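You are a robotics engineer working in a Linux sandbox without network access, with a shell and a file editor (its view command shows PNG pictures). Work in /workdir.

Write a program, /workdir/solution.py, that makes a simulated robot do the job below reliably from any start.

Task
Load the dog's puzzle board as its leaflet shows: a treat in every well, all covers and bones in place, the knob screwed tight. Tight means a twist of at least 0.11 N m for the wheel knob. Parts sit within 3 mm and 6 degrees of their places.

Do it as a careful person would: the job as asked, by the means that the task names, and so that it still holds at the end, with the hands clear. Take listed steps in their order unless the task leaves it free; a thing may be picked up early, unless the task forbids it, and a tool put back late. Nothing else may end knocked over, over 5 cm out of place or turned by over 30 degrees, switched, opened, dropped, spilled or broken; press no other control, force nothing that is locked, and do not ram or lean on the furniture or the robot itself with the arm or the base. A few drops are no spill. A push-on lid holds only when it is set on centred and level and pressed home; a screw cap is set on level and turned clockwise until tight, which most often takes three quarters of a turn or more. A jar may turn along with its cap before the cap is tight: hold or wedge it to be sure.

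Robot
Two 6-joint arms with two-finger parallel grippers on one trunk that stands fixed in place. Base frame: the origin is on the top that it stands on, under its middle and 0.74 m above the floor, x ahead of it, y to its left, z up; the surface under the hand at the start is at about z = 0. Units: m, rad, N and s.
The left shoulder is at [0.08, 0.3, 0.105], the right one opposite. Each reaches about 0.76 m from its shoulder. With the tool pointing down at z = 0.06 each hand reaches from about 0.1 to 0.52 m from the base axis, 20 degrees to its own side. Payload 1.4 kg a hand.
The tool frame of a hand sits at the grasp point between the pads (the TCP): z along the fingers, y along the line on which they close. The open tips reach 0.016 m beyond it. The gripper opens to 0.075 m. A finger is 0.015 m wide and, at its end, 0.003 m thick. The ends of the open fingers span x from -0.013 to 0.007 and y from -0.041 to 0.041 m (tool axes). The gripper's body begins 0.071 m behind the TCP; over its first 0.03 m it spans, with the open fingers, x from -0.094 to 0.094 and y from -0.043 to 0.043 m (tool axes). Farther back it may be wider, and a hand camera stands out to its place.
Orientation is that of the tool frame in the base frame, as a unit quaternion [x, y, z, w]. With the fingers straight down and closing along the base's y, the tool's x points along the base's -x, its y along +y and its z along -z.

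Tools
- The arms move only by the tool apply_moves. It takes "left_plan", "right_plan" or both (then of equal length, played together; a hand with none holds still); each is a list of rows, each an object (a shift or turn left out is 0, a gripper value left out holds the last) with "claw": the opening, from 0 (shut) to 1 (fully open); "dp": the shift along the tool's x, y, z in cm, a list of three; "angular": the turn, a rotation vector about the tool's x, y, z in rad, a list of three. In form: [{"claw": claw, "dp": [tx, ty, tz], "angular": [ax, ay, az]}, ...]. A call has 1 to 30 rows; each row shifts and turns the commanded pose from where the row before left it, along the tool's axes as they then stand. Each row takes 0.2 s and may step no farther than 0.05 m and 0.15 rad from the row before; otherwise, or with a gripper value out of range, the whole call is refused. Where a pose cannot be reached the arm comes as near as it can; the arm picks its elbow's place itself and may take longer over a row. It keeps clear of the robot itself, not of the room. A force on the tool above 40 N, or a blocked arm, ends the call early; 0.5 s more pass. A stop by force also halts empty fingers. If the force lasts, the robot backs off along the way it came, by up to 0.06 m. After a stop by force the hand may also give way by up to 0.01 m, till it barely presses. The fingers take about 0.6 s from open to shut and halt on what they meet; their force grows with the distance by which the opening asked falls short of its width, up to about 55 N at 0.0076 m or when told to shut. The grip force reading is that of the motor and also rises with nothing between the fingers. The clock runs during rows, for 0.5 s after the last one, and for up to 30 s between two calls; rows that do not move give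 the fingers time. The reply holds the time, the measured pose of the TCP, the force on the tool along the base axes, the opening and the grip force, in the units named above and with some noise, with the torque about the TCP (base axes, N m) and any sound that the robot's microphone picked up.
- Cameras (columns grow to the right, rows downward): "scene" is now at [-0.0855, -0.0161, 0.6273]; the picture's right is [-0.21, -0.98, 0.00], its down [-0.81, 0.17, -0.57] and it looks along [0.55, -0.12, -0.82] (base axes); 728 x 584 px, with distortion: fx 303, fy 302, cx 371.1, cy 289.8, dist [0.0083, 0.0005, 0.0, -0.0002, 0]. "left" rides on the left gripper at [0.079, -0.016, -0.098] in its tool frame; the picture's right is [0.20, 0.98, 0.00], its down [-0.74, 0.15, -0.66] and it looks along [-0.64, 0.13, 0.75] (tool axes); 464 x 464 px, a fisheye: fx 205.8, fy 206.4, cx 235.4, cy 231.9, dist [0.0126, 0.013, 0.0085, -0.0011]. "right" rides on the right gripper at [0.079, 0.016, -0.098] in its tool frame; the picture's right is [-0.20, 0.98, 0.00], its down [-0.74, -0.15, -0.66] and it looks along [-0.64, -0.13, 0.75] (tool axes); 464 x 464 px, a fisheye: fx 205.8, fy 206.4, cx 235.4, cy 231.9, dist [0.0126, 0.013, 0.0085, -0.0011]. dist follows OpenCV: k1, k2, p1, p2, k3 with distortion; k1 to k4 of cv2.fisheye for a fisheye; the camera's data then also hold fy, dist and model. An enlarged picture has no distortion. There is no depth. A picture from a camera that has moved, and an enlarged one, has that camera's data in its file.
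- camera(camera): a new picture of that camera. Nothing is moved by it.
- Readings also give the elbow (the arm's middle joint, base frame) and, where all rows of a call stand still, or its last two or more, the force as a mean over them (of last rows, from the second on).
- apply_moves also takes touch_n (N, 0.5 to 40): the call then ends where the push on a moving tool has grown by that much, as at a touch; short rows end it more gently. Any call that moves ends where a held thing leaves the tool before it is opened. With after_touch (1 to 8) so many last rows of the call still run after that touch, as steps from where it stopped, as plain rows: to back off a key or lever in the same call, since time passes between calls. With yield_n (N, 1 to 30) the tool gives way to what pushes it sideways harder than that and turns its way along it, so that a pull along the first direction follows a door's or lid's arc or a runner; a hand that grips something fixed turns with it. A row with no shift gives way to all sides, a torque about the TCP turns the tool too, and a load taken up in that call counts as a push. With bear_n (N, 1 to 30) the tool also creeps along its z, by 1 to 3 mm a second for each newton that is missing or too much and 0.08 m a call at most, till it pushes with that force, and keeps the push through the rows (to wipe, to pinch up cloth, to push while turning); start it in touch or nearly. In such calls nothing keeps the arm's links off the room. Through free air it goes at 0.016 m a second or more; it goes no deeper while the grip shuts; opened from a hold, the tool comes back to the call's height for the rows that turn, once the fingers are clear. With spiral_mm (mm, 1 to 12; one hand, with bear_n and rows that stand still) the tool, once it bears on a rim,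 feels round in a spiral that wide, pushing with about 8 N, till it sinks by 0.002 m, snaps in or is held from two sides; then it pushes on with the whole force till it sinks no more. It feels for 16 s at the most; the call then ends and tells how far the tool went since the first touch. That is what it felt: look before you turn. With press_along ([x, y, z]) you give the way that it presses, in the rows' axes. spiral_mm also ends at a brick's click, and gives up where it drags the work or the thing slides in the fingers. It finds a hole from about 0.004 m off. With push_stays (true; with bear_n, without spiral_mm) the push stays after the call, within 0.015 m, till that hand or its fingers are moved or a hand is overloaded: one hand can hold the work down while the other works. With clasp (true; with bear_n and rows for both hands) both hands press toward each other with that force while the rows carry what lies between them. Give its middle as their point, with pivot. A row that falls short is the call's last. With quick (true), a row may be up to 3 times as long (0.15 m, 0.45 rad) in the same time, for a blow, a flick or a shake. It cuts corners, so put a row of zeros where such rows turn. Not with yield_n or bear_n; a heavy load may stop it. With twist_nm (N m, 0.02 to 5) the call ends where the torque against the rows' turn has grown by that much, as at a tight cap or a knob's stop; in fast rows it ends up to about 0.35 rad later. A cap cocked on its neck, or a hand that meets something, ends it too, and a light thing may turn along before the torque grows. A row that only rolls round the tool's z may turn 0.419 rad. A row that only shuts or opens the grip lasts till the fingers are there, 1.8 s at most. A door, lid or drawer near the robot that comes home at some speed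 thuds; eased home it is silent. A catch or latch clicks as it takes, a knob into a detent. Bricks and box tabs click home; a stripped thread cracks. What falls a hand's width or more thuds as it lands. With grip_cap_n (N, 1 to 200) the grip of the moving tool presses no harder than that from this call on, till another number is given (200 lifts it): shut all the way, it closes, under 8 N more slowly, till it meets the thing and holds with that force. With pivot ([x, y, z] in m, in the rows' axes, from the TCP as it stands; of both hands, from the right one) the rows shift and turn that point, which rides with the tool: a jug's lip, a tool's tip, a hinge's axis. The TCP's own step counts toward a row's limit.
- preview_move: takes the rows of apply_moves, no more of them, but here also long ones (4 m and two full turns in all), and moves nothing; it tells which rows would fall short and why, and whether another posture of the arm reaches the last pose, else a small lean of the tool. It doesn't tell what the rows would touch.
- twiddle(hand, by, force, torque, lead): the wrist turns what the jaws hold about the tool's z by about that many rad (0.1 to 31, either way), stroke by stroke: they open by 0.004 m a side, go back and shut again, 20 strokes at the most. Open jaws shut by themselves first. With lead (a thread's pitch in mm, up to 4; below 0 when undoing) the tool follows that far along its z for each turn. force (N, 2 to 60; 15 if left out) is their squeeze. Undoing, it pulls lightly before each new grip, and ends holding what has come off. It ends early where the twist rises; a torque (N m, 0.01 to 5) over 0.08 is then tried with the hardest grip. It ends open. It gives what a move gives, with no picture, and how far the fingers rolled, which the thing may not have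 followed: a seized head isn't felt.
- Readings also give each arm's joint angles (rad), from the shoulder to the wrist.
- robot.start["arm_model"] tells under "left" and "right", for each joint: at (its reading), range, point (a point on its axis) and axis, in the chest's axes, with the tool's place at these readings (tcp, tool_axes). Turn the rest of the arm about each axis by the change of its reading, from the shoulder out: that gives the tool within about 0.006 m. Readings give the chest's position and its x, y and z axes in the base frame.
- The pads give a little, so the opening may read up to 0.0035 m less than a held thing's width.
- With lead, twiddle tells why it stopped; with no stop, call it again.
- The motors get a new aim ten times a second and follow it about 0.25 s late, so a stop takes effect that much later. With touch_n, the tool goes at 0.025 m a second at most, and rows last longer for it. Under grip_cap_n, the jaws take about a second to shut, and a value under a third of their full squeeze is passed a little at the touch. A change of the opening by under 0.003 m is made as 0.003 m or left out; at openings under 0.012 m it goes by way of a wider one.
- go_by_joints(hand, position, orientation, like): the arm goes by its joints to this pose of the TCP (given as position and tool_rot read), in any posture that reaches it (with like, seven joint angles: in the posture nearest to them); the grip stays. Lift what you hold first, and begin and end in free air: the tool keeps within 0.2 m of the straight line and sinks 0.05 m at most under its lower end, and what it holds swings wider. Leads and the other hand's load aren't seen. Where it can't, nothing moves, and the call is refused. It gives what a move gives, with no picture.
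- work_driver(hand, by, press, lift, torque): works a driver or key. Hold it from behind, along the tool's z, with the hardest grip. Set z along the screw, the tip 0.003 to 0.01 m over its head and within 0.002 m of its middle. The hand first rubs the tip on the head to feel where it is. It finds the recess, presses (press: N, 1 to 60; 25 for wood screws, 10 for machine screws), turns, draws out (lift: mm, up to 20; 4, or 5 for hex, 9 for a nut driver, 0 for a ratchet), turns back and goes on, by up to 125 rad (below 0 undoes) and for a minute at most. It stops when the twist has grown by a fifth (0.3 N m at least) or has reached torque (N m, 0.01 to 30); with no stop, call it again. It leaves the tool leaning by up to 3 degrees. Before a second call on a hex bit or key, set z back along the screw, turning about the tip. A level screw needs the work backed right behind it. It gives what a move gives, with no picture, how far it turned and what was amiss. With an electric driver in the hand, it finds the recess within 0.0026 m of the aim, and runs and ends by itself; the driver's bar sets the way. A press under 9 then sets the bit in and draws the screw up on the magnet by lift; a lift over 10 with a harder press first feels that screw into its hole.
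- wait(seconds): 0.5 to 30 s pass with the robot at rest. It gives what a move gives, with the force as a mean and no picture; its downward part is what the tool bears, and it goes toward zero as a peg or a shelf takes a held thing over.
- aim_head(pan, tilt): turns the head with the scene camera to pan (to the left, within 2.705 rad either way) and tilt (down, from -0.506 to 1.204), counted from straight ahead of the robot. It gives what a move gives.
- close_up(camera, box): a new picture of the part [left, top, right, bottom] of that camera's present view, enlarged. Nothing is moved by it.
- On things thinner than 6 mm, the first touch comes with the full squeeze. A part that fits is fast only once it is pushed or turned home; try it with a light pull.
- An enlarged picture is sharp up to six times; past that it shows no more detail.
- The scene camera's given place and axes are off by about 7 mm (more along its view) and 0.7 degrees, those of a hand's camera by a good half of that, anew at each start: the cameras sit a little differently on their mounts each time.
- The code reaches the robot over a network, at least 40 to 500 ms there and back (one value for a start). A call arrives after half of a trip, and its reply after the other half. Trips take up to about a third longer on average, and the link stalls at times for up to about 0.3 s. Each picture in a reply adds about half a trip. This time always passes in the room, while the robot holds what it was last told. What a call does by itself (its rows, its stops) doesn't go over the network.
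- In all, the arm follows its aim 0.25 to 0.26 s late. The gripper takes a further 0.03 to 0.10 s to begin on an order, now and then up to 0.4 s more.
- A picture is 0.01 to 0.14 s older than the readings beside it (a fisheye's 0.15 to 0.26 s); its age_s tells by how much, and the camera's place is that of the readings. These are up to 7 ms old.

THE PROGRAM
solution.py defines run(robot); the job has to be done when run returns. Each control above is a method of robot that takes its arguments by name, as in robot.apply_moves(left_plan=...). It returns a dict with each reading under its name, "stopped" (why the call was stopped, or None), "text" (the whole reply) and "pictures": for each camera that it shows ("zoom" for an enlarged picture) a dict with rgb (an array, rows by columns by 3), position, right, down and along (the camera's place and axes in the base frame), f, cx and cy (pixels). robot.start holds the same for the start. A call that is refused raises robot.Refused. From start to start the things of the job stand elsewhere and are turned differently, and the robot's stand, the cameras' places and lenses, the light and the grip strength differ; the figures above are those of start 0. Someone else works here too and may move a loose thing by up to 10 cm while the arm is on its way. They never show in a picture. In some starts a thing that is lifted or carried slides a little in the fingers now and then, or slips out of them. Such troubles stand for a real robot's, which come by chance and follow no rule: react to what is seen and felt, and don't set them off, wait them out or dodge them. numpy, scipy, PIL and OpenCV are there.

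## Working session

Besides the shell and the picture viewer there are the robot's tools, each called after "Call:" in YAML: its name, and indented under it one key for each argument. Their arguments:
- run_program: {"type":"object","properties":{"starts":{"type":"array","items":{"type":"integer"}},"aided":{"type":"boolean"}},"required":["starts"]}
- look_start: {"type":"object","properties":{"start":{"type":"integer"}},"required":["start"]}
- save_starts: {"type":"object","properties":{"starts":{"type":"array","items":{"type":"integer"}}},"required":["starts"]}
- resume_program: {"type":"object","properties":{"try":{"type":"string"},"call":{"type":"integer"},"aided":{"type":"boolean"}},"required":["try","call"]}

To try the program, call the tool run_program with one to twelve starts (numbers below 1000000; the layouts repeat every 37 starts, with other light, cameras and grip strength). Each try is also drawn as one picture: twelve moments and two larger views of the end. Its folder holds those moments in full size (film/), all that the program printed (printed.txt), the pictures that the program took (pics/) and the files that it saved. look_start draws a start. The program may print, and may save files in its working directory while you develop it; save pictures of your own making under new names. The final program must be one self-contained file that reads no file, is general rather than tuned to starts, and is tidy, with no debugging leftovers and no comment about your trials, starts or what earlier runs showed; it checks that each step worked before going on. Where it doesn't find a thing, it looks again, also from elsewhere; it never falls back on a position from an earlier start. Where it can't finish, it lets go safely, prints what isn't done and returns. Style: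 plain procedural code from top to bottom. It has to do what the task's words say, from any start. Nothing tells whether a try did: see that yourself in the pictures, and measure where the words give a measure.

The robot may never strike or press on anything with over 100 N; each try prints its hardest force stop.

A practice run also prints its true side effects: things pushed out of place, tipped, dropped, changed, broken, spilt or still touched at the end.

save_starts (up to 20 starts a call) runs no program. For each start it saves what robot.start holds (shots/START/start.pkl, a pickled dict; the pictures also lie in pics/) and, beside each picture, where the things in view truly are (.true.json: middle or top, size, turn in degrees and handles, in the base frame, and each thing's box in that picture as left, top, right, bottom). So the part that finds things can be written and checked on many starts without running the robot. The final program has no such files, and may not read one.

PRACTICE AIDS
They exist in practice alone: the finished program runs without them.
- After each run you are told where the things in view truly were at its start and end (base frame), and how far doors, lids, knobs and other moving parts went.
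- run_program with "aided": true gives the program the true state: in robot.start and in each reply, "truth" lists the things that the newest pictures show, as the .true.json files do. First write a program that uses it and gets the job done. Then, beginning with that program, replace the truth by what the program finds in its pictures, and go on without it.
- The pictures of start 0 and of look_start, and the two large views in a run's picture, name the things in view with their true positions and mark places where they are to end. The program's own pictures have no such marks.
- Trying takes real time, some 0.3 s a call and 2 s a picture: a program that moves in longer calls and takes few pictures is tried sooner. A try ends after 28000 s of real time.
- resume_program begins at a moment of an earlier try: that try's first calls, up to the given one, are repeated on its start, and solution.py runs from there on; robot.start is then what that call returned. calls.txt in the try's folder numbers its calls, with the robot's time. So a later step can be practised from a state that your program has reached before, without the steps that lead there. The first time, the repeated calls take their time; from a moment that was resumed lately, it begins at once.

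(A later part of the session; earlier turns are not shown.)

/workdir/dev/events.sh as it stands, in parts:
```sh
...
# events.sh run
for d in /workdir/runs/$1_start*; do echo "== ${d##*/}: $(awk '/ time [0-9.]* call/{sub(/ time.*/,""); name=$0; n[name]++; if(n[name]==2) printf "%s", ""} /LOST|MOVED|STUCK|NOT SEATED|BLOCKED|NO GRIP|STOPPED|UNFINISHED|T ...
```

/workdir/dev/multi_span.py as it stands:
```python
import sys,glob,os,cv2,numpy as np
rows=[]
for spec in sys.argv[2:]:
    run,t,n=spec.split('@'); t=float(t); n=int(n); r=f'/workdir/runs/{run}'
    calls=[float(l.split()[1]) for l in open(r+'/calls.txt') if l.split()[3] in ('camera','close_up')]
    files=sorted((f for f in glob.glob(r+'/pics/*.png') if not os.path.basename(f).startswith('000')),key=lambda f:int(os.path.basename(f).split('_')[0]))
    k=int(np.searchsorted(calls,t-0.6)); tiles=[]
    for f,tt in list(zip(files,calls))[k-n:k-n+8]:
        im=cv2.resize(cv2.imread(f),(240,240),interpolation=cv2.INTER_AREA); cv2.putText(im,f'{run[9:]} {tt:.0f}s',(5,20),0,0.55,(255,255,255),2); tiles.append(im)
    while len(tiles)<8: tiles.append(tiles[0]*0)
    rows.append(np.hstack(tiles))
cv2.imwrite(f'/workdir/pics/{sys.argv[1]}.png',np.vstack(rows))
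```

View /workdir/pics/ev050.png

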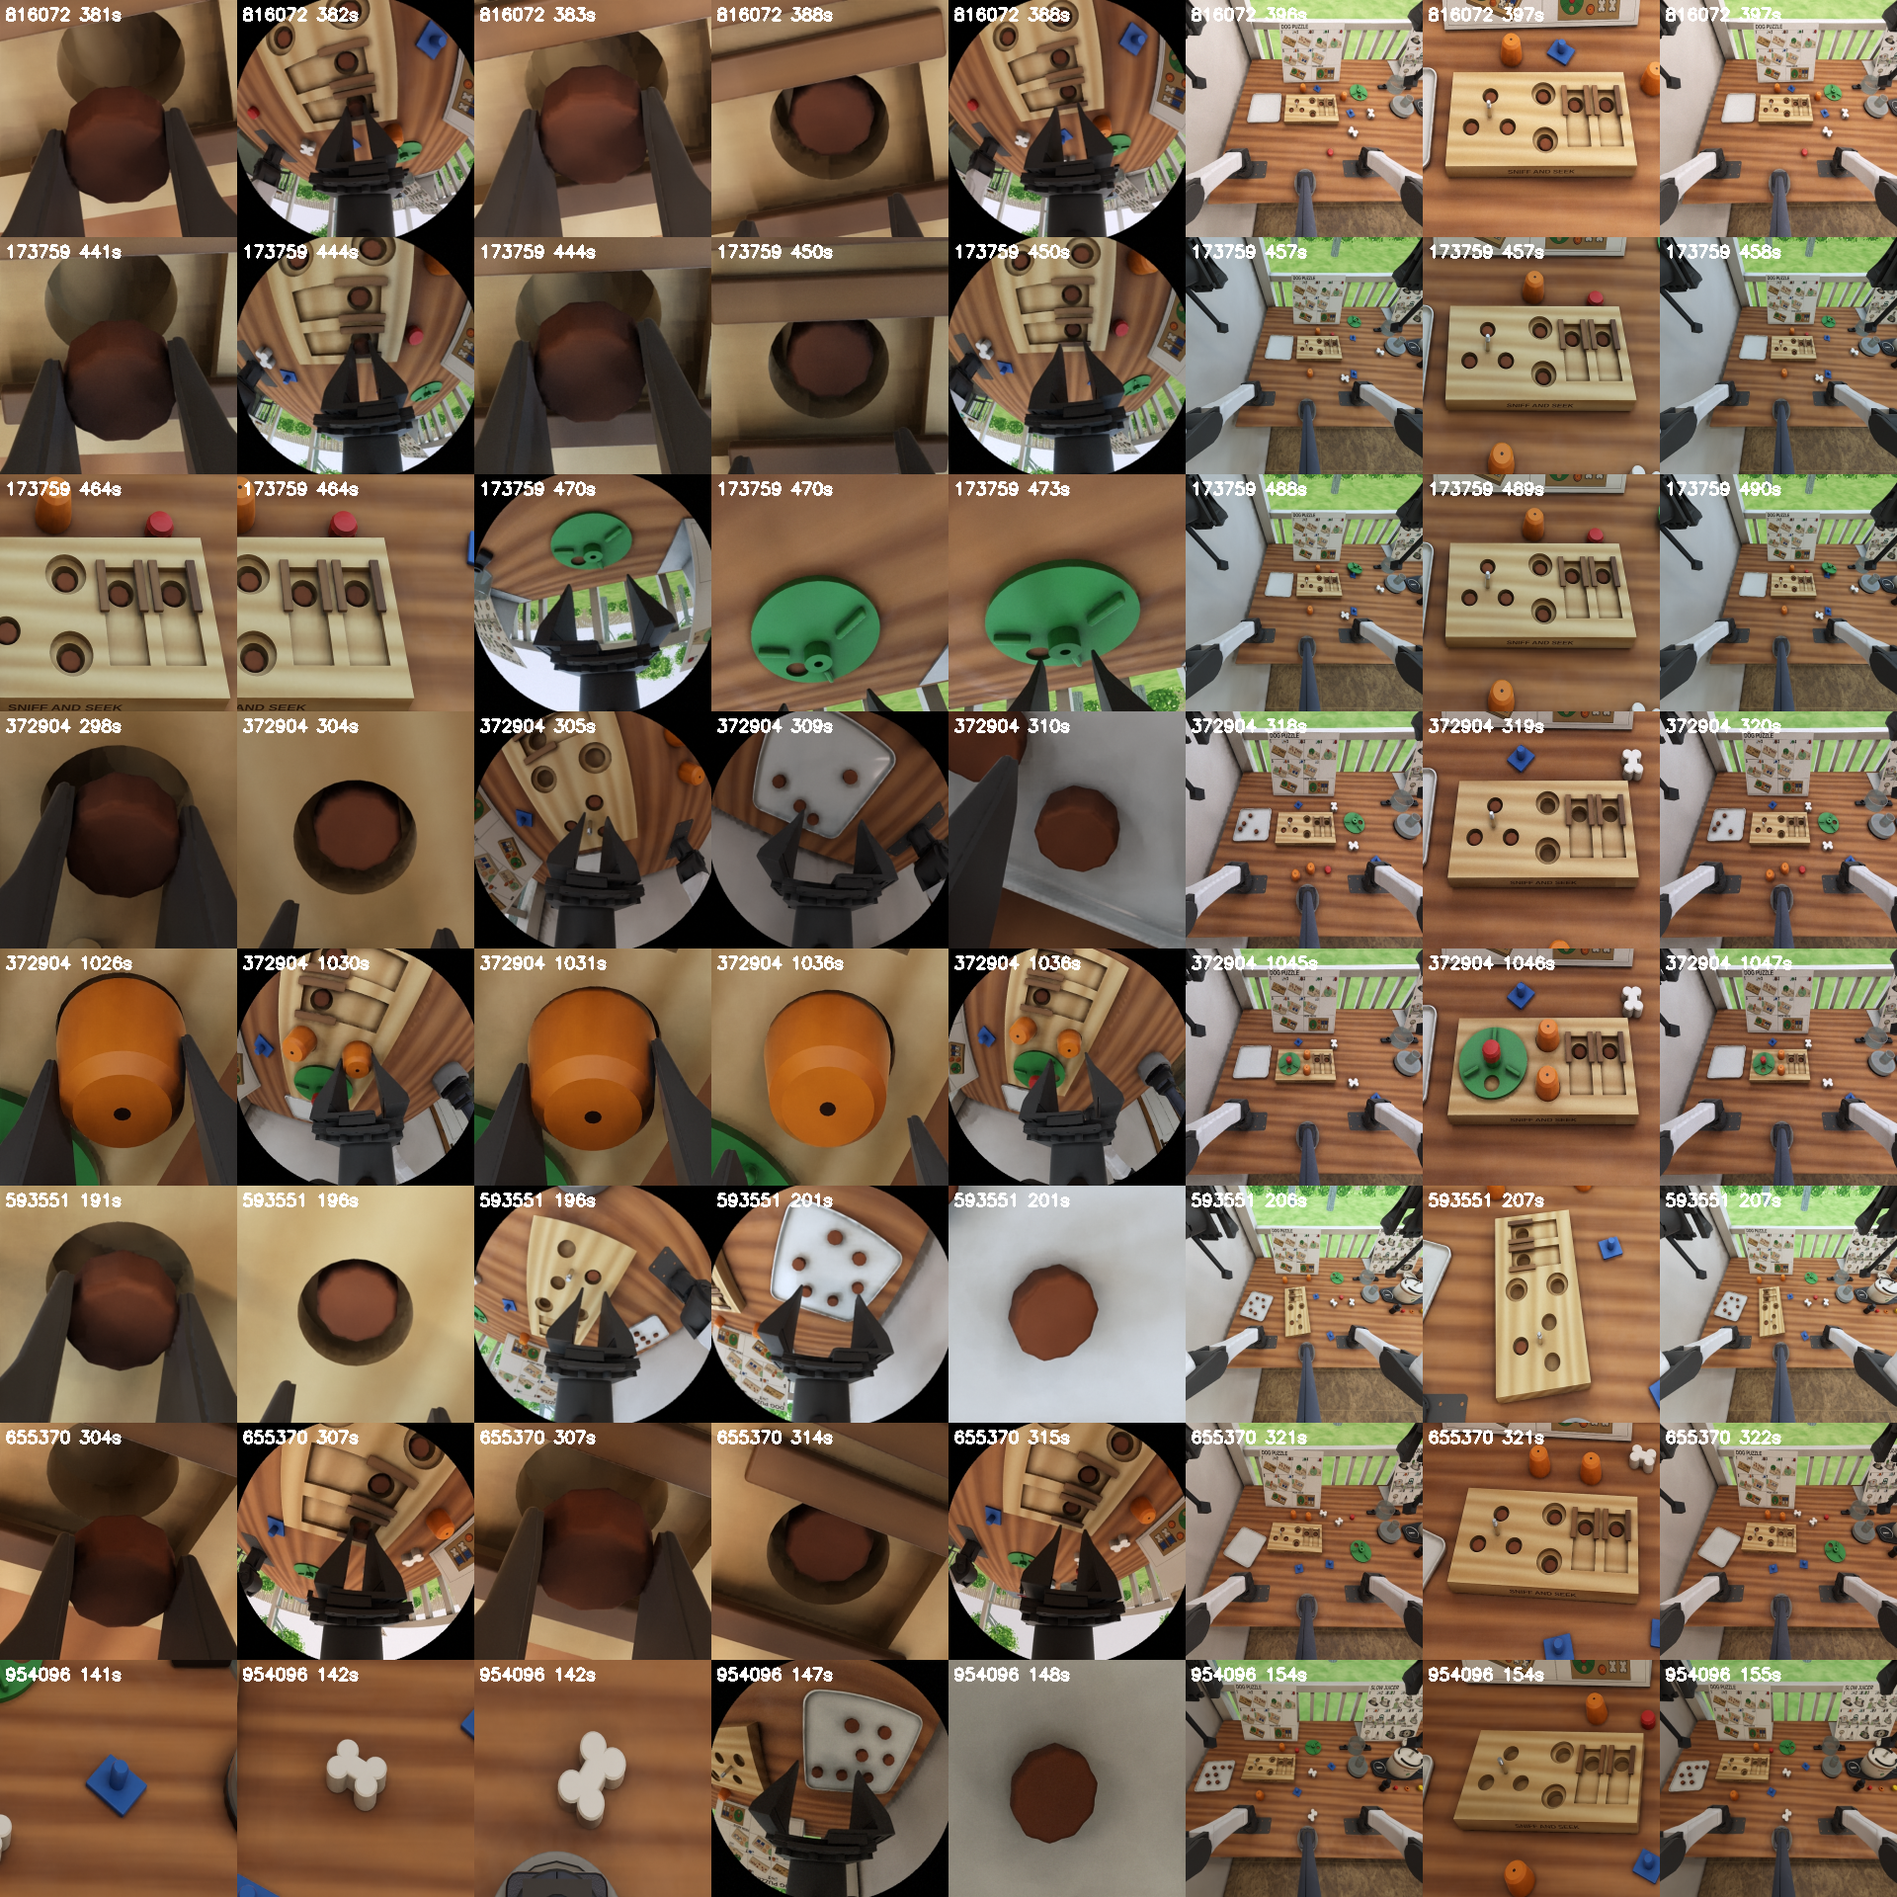

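```bash
cd /workdir && python dev/multi_span.py ev050b 050_start173759@490@0 050_start173759@742@-2 050_start173759@757@0 050_start173759@1557@0 050_start173759@1571@0 050_start173759@1612@0 ; awk '$2>=464 && $2<=489' runs/050_start173759/calls.txt; sed -n 160,312p src/c_motion.py; grep -n "TILTS =\|'wheel':" src/a_base.py
```

```text
301 464.2 s close_up
302 469.9 s apply_moves
303 470.1 s camera
304 470.4 s close_up
305 472.5 s apply_moves
306 472.7 s close_up
307 474.3 s apply_moves
308 475.6 s apply_moves
309 476.9 s apply_moves
310 478.6 s apply_moves
311 481.0 s apply_moves
312 483.6 s apply_moves
313 488.3 s apply_moves
314 488.4 s camera
315 488.9 s close_up
def follow(S, hand, path, opening=None, aim=None, **options):
    """Takes the arm through a list of joint readings, a row for each, and lets it come to rest.

    aim is the posture that the arm was last told to take, if something has kept it from there.
    A stretched arm swings on for longer than its readings show."""
    poses = [reading(S, hand) if aim is None else forward(hand, aim)] + [forward(hand, q) for q in path]
    rows = []
    for before, after in zip(poses, poses[1:]):
        step = untwist(inv(before) @ after)
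        pieces = int(max(np.linalg.norm(step[:3]) / 0.048, np.linalg.norm(step[3:]) / 0.145)) + 1
        for k in range(pieces):
            axes = twist(step * k / pieces)[:3, :3]
            rows.append({'dp': (100 * step[:3] @ axes / pieces).tolist(), 'angular': (step[3:] / pieces).tolist()})
    stretched = min(q[2] for q in [joints_now(S, hand), *path]) < STRETCHED_ELBOW
    rows += [{'dp': [0, 0, 0]} for _ in range(9 if stretched else 2)]
    if opening is not None:
        rows[0]['claw'] = float(min(opening / FULL_OPENING, 1))
    for k in range(0, len(rows), 30):
        ran = order(S, 'apply_moves', **{hand + '_plan': rows[k:k + 30]}, **options)
        if not ran or 'out of reach' in S['now']['text']:
            if joint_room(joints_now(S, hand)) < 0:
                unjam(S, hand)
                return False
            return ran
    return True


def lines(S, hand, corners, pace):
    """Joint readings, pace apart, that take the tool in straight lines through a list of poses."""
    path = []
    for start, end in zip([tool_now(S, hand)] + corners, corners):
        step = untwist(inv(start) @ end)
        count = int(max(np.linalg.norm(step[:3]) / pace, np.linalg.norm(step[3:]) / 0.1)) + 1
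        path += [joints_for(S, hand, start @ twist(step * (k + 1) / count)) for k in range(count)]
    return list(np.clip(path, JOINT_LOW, JOINT_HIGH))


def straight(S, hand, T, pace=10 * MM, **options):
    return follow(S, hand, lines(S, hand, [T], pace), **options)


def press(S, hand, corners, pace=2.5 * MM):
    """Aims the tool at poses that it may be kept from, if the joints allow them, then eases off where it has got to."""
    path = lines(S, hand, corners, pace)
    if min(joint_room(joints_for(S, hand, T)) for T in corners) < -0.01: log('   NO PRESS', [joint_room(joints_for(S, hand, T)) for T in corners])  #DBG
    if all(joint_room(joints_for(S, hand, T)) > -0.01 for T in corners) and follow(S, hand, path):
        log('      pressed', (tool_now(S, hand)[:3, 3] - corners[-1][:3, 3]) / MM, S['now'][hand + '_contact_force'])  #DBG
        follow(S, hand, [joints_now(S, hand)], aim=path[-1])


def settle(S, hand, T, within=0.7 * MM, tries=4):
    """Moves the tool to the pose T and takes out what the joints' friction leaves. Tells whether the way was free."""
    lead = np.zeros(3)
    for _ in range(tries):
        if not straight(S, hand, T):
            return False
        now = tool_now(S, hand)
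        log('      settle', (now[:3, 3] - T[:3, 3]) / MM, untwist(inv(T) @ now)[3:] / DEG)  #DBG
        if apart(now, T) < within and abs(now[2, 3] - T[2, 3]) < max(within, 1 * MM):
            break
        lead += T[:3, 3] - now[:3, 3]
        if np.linalg.norm(lead) > 11 * MM:
            log('   BLOCKED', lead / MM, S['now'][hand + '_contact_force'], body_gap(hand, joints_now(S, hand)[None]) / MM)  #DBG
            S['shunned'][hand].append(T)
            follow(S, hand, [joints_now(S, hand)], aim=joints_for(S, hand, shift(*lead) @ now))
            return False
    return True


def through(hand, corners):
    """Joint readings, a row apart, that lead gently from each of a list of postures to the next."""
    path = []
    for a, b in zip(corners, corners[1:]):
        poses = [forward(hand, q) for q in np.linspace(a, b, 5)]
        steps = np.array([untwist(inv(A) @ B) for A, B in zip(poses, poses[1:])])
        count = int(5 * max(np.linalg.norm(steps[:, :3], axis=1).max() / 0.045,
                            np.linalg.norm(steps[:, 3:], axis=1).max() / 0.14)) + 1
        t = np.arange(1, count + 1) / count
        path += [a + (b - a) * share for share in t - 0.04 * np.sin(2 * np.pi * t)]
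    return path


def above(S, hand, T, height):
    """The joint readings that put the tool that high over the pose T, leaning outward where they must."""
    def ease(q):
        return min(joint_room(q), q[2] - STRETCHED_ELBOW)

    T = raised(T, height)
    outward = np.arctan2(*(T[1::-1, 3] - FOOT[hand][1::-1]))
    postures = []
    for lean in np.arange(0, 40, 3) * DEG:
        R = rz(outward) @ ry(-lean) @ rz(-outward) @ T[:3, :3]
        postures.append(joints_for(S, hand, pose(R, T[:3, 3])))
        if ease(postures[-1]) > 0.03:
            break
    return np.clip(max(postures, key=ease), JOINT_LOW + 0.02, JOINT_HIGH - 0.02)


def lifted(S, hand, q, height):
    """The posture q with the tool brought up to at least that height."""
    T = true_tool(hand, S['errors'][hand], q)
    return q if T[2, 3] >= height else above(S, hand, T, height - T[2, 3])


def travel(S, hand, goal, opening=None):
    """Takes the arm to the joint readings goal, as low as is safe for the hand and what it holds."""
    if S['out'] not in (None, hand):
        park(S, S['out'])
    S['out'] = hand
    part = S['held']
    points, extra = hand_points(hand, opening or S['now'][hand + '_grip_width'])
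    if part:
        rim = envelope(part['kind'], inv(part['grip']), 0)
        points, extra = np.vstack([points, rim]), np.r_[extra, np.full(len(rim), 10 * MM)]
    start = joints_now(S, hand)
    least, route, safe = np.inf, None, False
    for drawn_in in (0.0, 0.5, 1.0):
        for height in np.arange(0.06, 0.2, 0.015):
            a, b = lifted(S, hand, start, height), lifted(S, hand, goal, height)
            inner = [np.r_[q[0], q[1:4] + drawn_in * (DRAWN_IN - q[1:4]), q[4:]] for q in (a, b)]
            corners = [start]
            for q in (a, *inner, b, goal):
                if abs(q - corners[-1]).max() > 1e-6:
                    corners.append(q)
            postures = np.vstack([np.linspace(p, q, int(abs(q - p).max() / 0.08) + 2)
                                  for p, q in zip(corners, corners[1:] or corners)])
            tools = np.array([true_tool(hand, S['errors'][hand], q, np.full(4, 1.0)) for q in postures])
            swept = spread_out(tools, points)
            gap = swept[..., 2] - np.maximum(skyline(S, swept[..., :2], 12 * MM + extra, part), PARTS['cup']['height'])
            shortfall = np.maximum(18 * MM - gap.min(1), 0) + intrusion(S, hand, swept)
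            shortfall += 3 * np.maximum(20 * MM - wall_gap(S, hand, postures, swept), 0)
            shortfall += np.maximum(5 * MM - body_gap(hand, postures), 0)
            unavoidable = np.maximum(shortfall[0] - 5 * MM * np.arange(len(postures)),
                                     shortfall[-1] - 5 * MM * np.arange(len(postures))[::-1])
            risk = np.maximum(shortfall - np.maximum(unavoidable, 0), 0).max()
            cost = risk + 0.02 * height + 0.004 * drawn_in
            if cost < least:
                least, route, safe = cost, corners, risk == 0
                best = (risk, height, drawn_in)  #DBG
            if risk == 0:
                break
        if safe:
            break
    log('    travel', hand, 'risk', best[0] / MM, 'height', best[1], 'in', best[2])  #DBG
    return follow(S, hand, through(hand, route), opening)


def park(S, hand):
    """Draws the arm up, out of the other arm's way and out of the head camera's view."""
    for inward in np.array([70, 35, 0]) * DEG:
        if abs(joints_now(S, hand) - PARKED).max() < 0.08:
            break
        if -SIDE[hand] * joints_now(S, hand)[0] > inward + 5 * DEG:
57:    'wheel': dict(count=1, radius=62 * MM, height=22 * MM, rough=0.3 * MM, period=2 * np.pi,
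```

View /workdir/pics/ev050b.png

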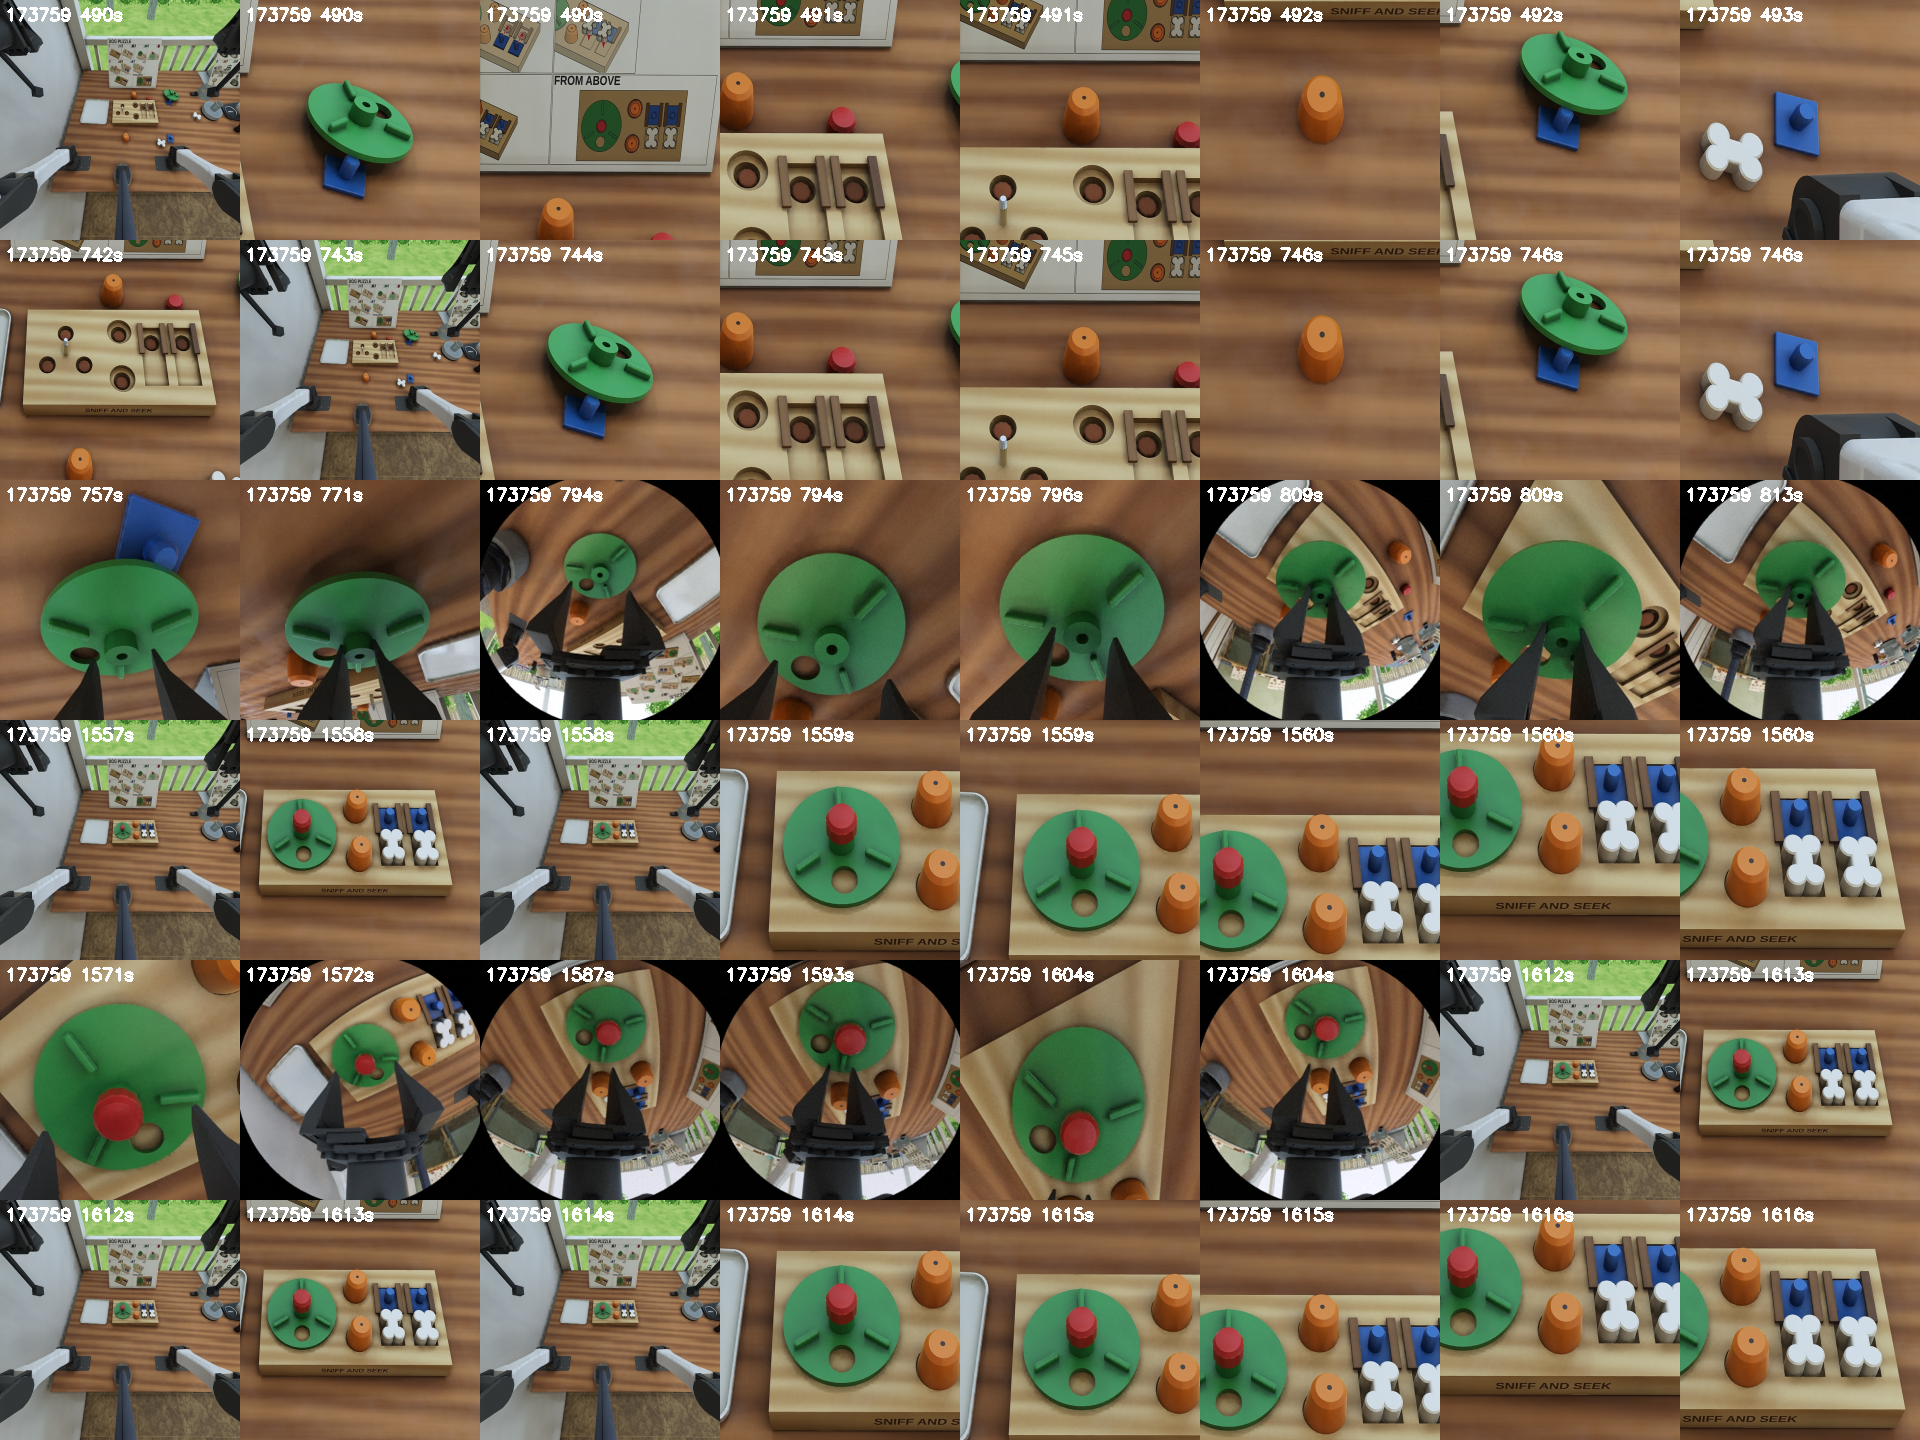

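```bash
cd /workdir && sed -n 50,84p src/a_base.py; grep -n "TILTS" src/*.py | head -4; for f in runs/0[34]*/log.txt; do awk -v f=$f '/plan wheel/{p=$0} /gripped/{if(p!=""){g=$0; getline n; print f, p, "|", g, "|", n; p=""}}' $f; done | sed 's/runs\///; s/\/log.txt//; s/  */ /g' | awk '{t=0; for(i=1;i<=NF;i++) if($i=="tilt") t=$(i+1); if (t>12 || t<-12) print}' | cut -c1-220; echo; grep -l "LOST wheel" runs/0[34]*/log.txt | while read f; do echo $f; grep -B12 "LOST wheel" $f | grep "plan wheel\|gripped\|LOST\|travel" | cut -c1-150; done
```

```text
# The parts. radius and height bound a part, rough is how far its outline may stray, and period is the
# turn that leaves it the same (0: round). width is what the fingers hold, tip how far above its
# underside their ends then lie, and force their squeeze.
PARTS = {
    'treat': dict(count=7, radius=11 * MM, height=12 * MM, rough=0.5 * MM, period=0,
                  width=21.5 * MM, tip=4.5 * MM, force=6),
    'wheel': dict(count=1, radius=62 * MM, height=22 * MM, rough=0.3 * MM, period=2 * np.pi,
                  width=26 * MM, tip=9 * MM, force=25),
    'knob': dict(count=1, radius=16 * MM, height=21 * MM, rough=0.5 * MM, period=0,
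                 width=31 * MM, tip=4 * MM, force=20),
    'cup': dict(count=2, radius=22 * MM, height=41 * MM, rough=0.2 * MM, period=0,
                width=40 * MM, tip=18 * MM, force=12),
    'slider': dict(count=2, radius=30 * MM, height=27 * MM, rough=0.25 * MM, period=np.pi,
                   width=16 * MM, tip=14 * MM, force=20),
    'bone': dict(count=2, radius=28 * MM, height=22 * MM, rough=0.25 * MM, period=np.pi,
                 width=50 * MM, tip=11.5 * MM, force=20),
}
SORTS = tuple(PARTS)

# How a part may lie when it has fallen over: turned about its z and then tipped about y by these degrees.
# It is pinched across y at this point of its own frame, where it has this width, in mm.
FALLS = {
    'treat on its side': (0, 90, (0, 0, 7), 21.5),
    'knob on its side': (0, 90, (0, 0, 8), 31),
    'knob on its head': (0, 180, (0, 0, 7), 31),
    'cup on its side': (0, 98, (0, 0, 19), 41),
    'cup on its head': (0, 180, (0, 0, 8), 43),
    'slider on its side': (0, 121, (0, 0, 3), 45.5),
    'slider on its end': (90, 127, (0, 0, 3), 40),
    'bone on its side': (0, 90, (0, 0, 11), 50),
    'bone on its end': (90, 90, (0, 14, 11), 39),
}

# The share of a part's outline that has to fit a picture, that leaves little doubt, and that can't be bettered.
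src/e_task.py:3:TILTS = np.array([0, 8, -8, 16, -16, 23, -23, 29, -29, 35, -35]) * DEG
src/e_task.py:4:STEEP_TILTS = np.array([25, -25, 33, -33, 40, -40, 46, -46]) * DEG
src/e_task.py:35:    table = np.zeros((len(TILTS), len(TURNS), 4, 4))
src/e_task.py:36:    for i, tilt in enumerate(TILTS):
030_start44 plan wheel right 7.29 tilt 29.0 turn -40.0 from [ 612.71 -435. 1.36] via [150. 80. 0.] | gripped 27.2 23.1 | travel right risk 0.0 height 0.09 in 0.5
030_start48 plan wheel right 2.7 tilt 23.0 turn 130.0 from [ 583.63 -385.99 1.37] via False | gripped 27.3 21.4 | travel right risk 0.0 height 0.06 in 0.5
030_start51 plan wheel right 5.35 tilt 16.0 turn 160.0 from [538.52 -24.17 1.18] via [230. -60. 0.] | gripped 25.6 23.0 | travel right risk 0.0 height 0.09 in 0.0
030_start53 plan wheel right 5.7 tilt 23.0 turn -20.0 from [ 597.67 -249.2 1.4 ] via [410. 60. 0.] | gripped 25.5 24.3 | travel right risk 0.0 height 0.09 in 0.0
032_start74 plan wheel right 1.31 tilt 16.0 turn 100.0 from [ 494.89 -373.76 1.45] via False | gripped 26.9 21.2 | travel right risk 0.0 height 0.09 in 0.0
032_start79 plan wheel right 4.78 tilt 16.0 turn 180.0 from [ 586.38 -378.61 1.52] via [150. 0. 0.] | gripped 27.1 22.9 | travel right risk 0.0 height 0.09 in 0.5
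032_start84 plan wheel right 2.7 tilt 23.0 turn 90.0 from [ 588.99 -327.55 1.25] via False | gripped 27.2 20.6 | travel right risk 0.0 height 0.06 in 0.5
034_start29 plan wheel right 2.09 tilt 16.0 turn -90.0 from [ 516.72 -328.48 1.31] via False | gripped 27.1 24.4 | travel right risk 0.0 height 0.06 in 0.5
034_start59 plan wheel right 1.31 tilt 16.0 turn 180.0 from [ 548.1 -393.65 1.39] via False | gripped 27.4 21.2 | travel right risk 0.0 height 0.06 in 0.5
034_start68 plan wheel right 2.7 tilt 23.0 turn -110.0 from [ 602.2 -334.5 0.56] via False | gripped 25.8 22.1 | travel right risk 0.0 height 0.06 in 0.5
035_start66 plan wheel right 2.14 tilt 16.0 turn -90.0 from [ 516.92 -328.05 1.38] via False | gripped 27.2 25.3 | travel right risk 0.0 height 0.06 in 0.5
042_start7777 plan wheel right 7.29 tilt 29.0 turn -50.0 from [ 612.31 -438.2 1.15] via [170. 80. 0.] | gripped 27.5 23.1 | travel right risk 0.0 height 0.08 in 0.5
042_start9001 plan wheel right 2.7 tilt 23.0 turn 100.0 from [ 588.23 -326.55 1.05] via False | gripped 26.9 22.4 | travel right risk 0.0 height 0.06 in 0.5
043_start12217 plan wheel right 7.29 tilt 29.0 turn -50.0 from [ 612.11 -437.54 0.89] via [170. 80. 0.] | gripped 27.4 21.1 | travel right risk 0.0 height 0.09 in 0.5
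043_start862612 plan wheel right 1.31 tilt 16.0 turn -170.0 from [ 552.42 -261.05 1.06] via False | gripped 27.0 22.7 | travel right risk 0.0 height 0.14 in 0.0
047_start320109 plan wheel right 1.31 tilt 16.0 turn 180.0 from [ 547.91 -394.22 1.38] via False | gripped 27.3 21.0 | travel right risk 0.0 height 0.06 in 0.5
047_start426325 plan wheel right 2.7 tilt 23.0 turn 130.0 from [ 584.07 -384.84 1.41] via False | gripped 27.3 21.0 | travel right risk 0.0 height 0.06 in 0.5

runs/030_start44/log.txt
    travel left risk 12.97 height 0.06 in 0.5
    gripped 26.5 22.8
    travel left risk 0.0 height 0.09 in 0.0
   LOST wheel 0.0 [213.72  52.92  95.85]
runs/030_start51/log.txt
  plan wheel right 5.35 tilt 16.0 turn 160.0 from [538.52 -24.17   1.18] via [230. -60.   0.]
    travel right risk 53.07 height 0.06 in 0.0
    gripped 25.6 23.0
    travel right risk 0.0 height 0.09 in 0.0
   LOST wheel 0.0 [386.57   6.58  91.29]
runs/034_start23/log.txt
  plan wheel right 3.0 tilt 0.0 turn 150.0 from [ 428.84 -229.94    0.7 ] via [210. 120.   0.]
    travel right risk 18.01 height 0.06 in 0.0
    gripped 26.4 22.2
    travel right risk 0.0 height 0.09 in 0.0
   LOST wheel 0.0 [ 426.1  -208.07   70.64]
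runs/042_start4096/log.txt
  plan wheel right 3.0 tilt 0.0 turn -20.0 from [ 256.02 -340.35    1.11] via [170. 160.   0.]
    travel right risk 15.18 height 0.06 in 0.5
    gripped 25.6 24.6
   LOST wheel 0.0 [ 253.91 -338.42   46.85]
runs/047_start124054/log.txt
  plan wheel right 3.33 tilt 8.0 turn -0.0 from [ 516.29 -110.47    1.37] via [230.   0.   0.]
    travel right risk 38.34 height 0.06 in 0.0
    gripped 27.4 24.9
    travel right risk 0.0 height 0.09 in 0.0
   LOST wheel 0.0 [232.42  -0.77  27.86]
  plan wheel left 0.0 tilt 0.0 turn -10.0 from [230.6   -1.45   1.22] via False
    travel left risk 21.92 height 0.06 in 0.0
    gripped 27.0 25.1
    travel left risk 0.0 height 0.1 in 0.0
   LOST wheel 0.0 [321.95 147.57  89.85]
runs/047_start156795/log.txt
  plan wheel right 3.0 tilt 0.0 turn -20.0 from [ 256.24 -339.36    1.3 ] via [170. 160.   0.]
    travel right risk 12.44 height 0.06 in 0.5
    gripped 25.6 24.1
   LOST wheel 0.0 [ 256.02 -338.68   39.93]
```

```bash
cd /workdir && sed -n 494,546p src/e_task.py; grep -n "TIGHT\|TWIST" src/*.py | head; cmp solution.py dev/final_050.py && echo same
```

```text
def turn_knob(S, hand, tools, limit=None):
    """Turns the knob through a list of tool poses. Gives how many were passed and the twist against the last.

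    With a limit it goes step by step and stops where the twist reaches that; else a rise of the twist ends it."""
    path = [joints_for(S, hand, T) for T in tools]
    aim = None
    for steps in [path] if limit is None else [[q] for q in path]:
        ran = follow(S, hand, steps, aim=aim, twist_nm=TIGHT if limit is None else 3 * TIGHT)
        aim = steps[-1] if ran else None
        felt = S['now'][hand + '_moment'][2]
        if limit is not None and (felt >= limit or not ran):
            break
    passed = 1 + int(np.argmin([abs(q - joints_now(S, hand)).max() for q in path]))
    if aim is not None:
        follow(S, hand, [joints_now(S, hand)], aim=aim)
    return passed, felt


def screw_on(S, hand):
    """Turns the knob, held on the post, clockwise stroke by stroke. Tells whether it got tight."""
    part = S['held']
    start = inv(S['board']) @ part['pose']
    yaw = yaw_of(start)
    yaws = stroke_yaws(S, hand, yaw)
    stroke = yaws[yaws < yaw - DEG]
    turns, idle, limit = 0.0, [0.05], None

    def tool_at(yaw, push=0.0):
        height = max(min(start[2, 3], KNOB_ON) - THREAD_PITCH * turns, KNOB_HOME)
        return S['board'] @ upright(POST, height - push, yaw) @ part['grip']

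    for _ in range(70 if len(yaws) > 6 else 0):
        if len(stroke):
            passed, felt = turn_knob(S, hand, [tool_at(a, 2 * MM) for a in stroke], limit)
            turns += passed * 5 / 360
            log('     stroke', passed * 5, 'of', len(stroke) * 5, 'turns', turns, 'felt', felt, limit, S['now'][hand + '_contact_force'], versus(S, 'knob', tool_now(S, hand) @ inv(part['grip'])))  #DBG
            yaw = stroke[passed - 1]
            if limit is not None and felt >= limit:
                return True
            stiff = passed < len(stroke) - 1 or felt > np.median(idle) + 0.5 * TIGHT
            limit = np.median(idle) + TIGHT if stiff else None
            idle.append(np.clip(felt, 0, 0.15))
        if turns > 11:
            break
        jaws(S, hand, part['width'] + 2 * FINGER_GAP)
        follow(S, hand, [joints_for(S, hand, tool_at(a)) for a in yaws[yaws > yaw - DEG][::-1]])
        board_from_hand(S, [photograph(S, hand)], upright(POST, KNOB_HOME))
        settle(S, hand, tool_at(yaws[0]), 1 * MM, 3)
        if abs(jaws(S, hand, 0, PARTS['knob']['force']) - part['width']) > 4 * MM:
            break
        stroke = yaws[1:] if limit is None else yaws[1:13]
    return False

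src/a_base.py:44:TIGHT = 0.2
src/e_task.py:501:        ran = follow(S, hand, steps, aim=aim, twist_nm=TIGHT if limit is None else 3 * TIGHT)
src/e_task.py:533:            stiff = passed < len(stroke) - 1 or felt > np.median(idle) + 0.5 * TIGHT
src/e_task.py:534:            limit = np.median(idle) + TIGHT if stiff else None
same
```

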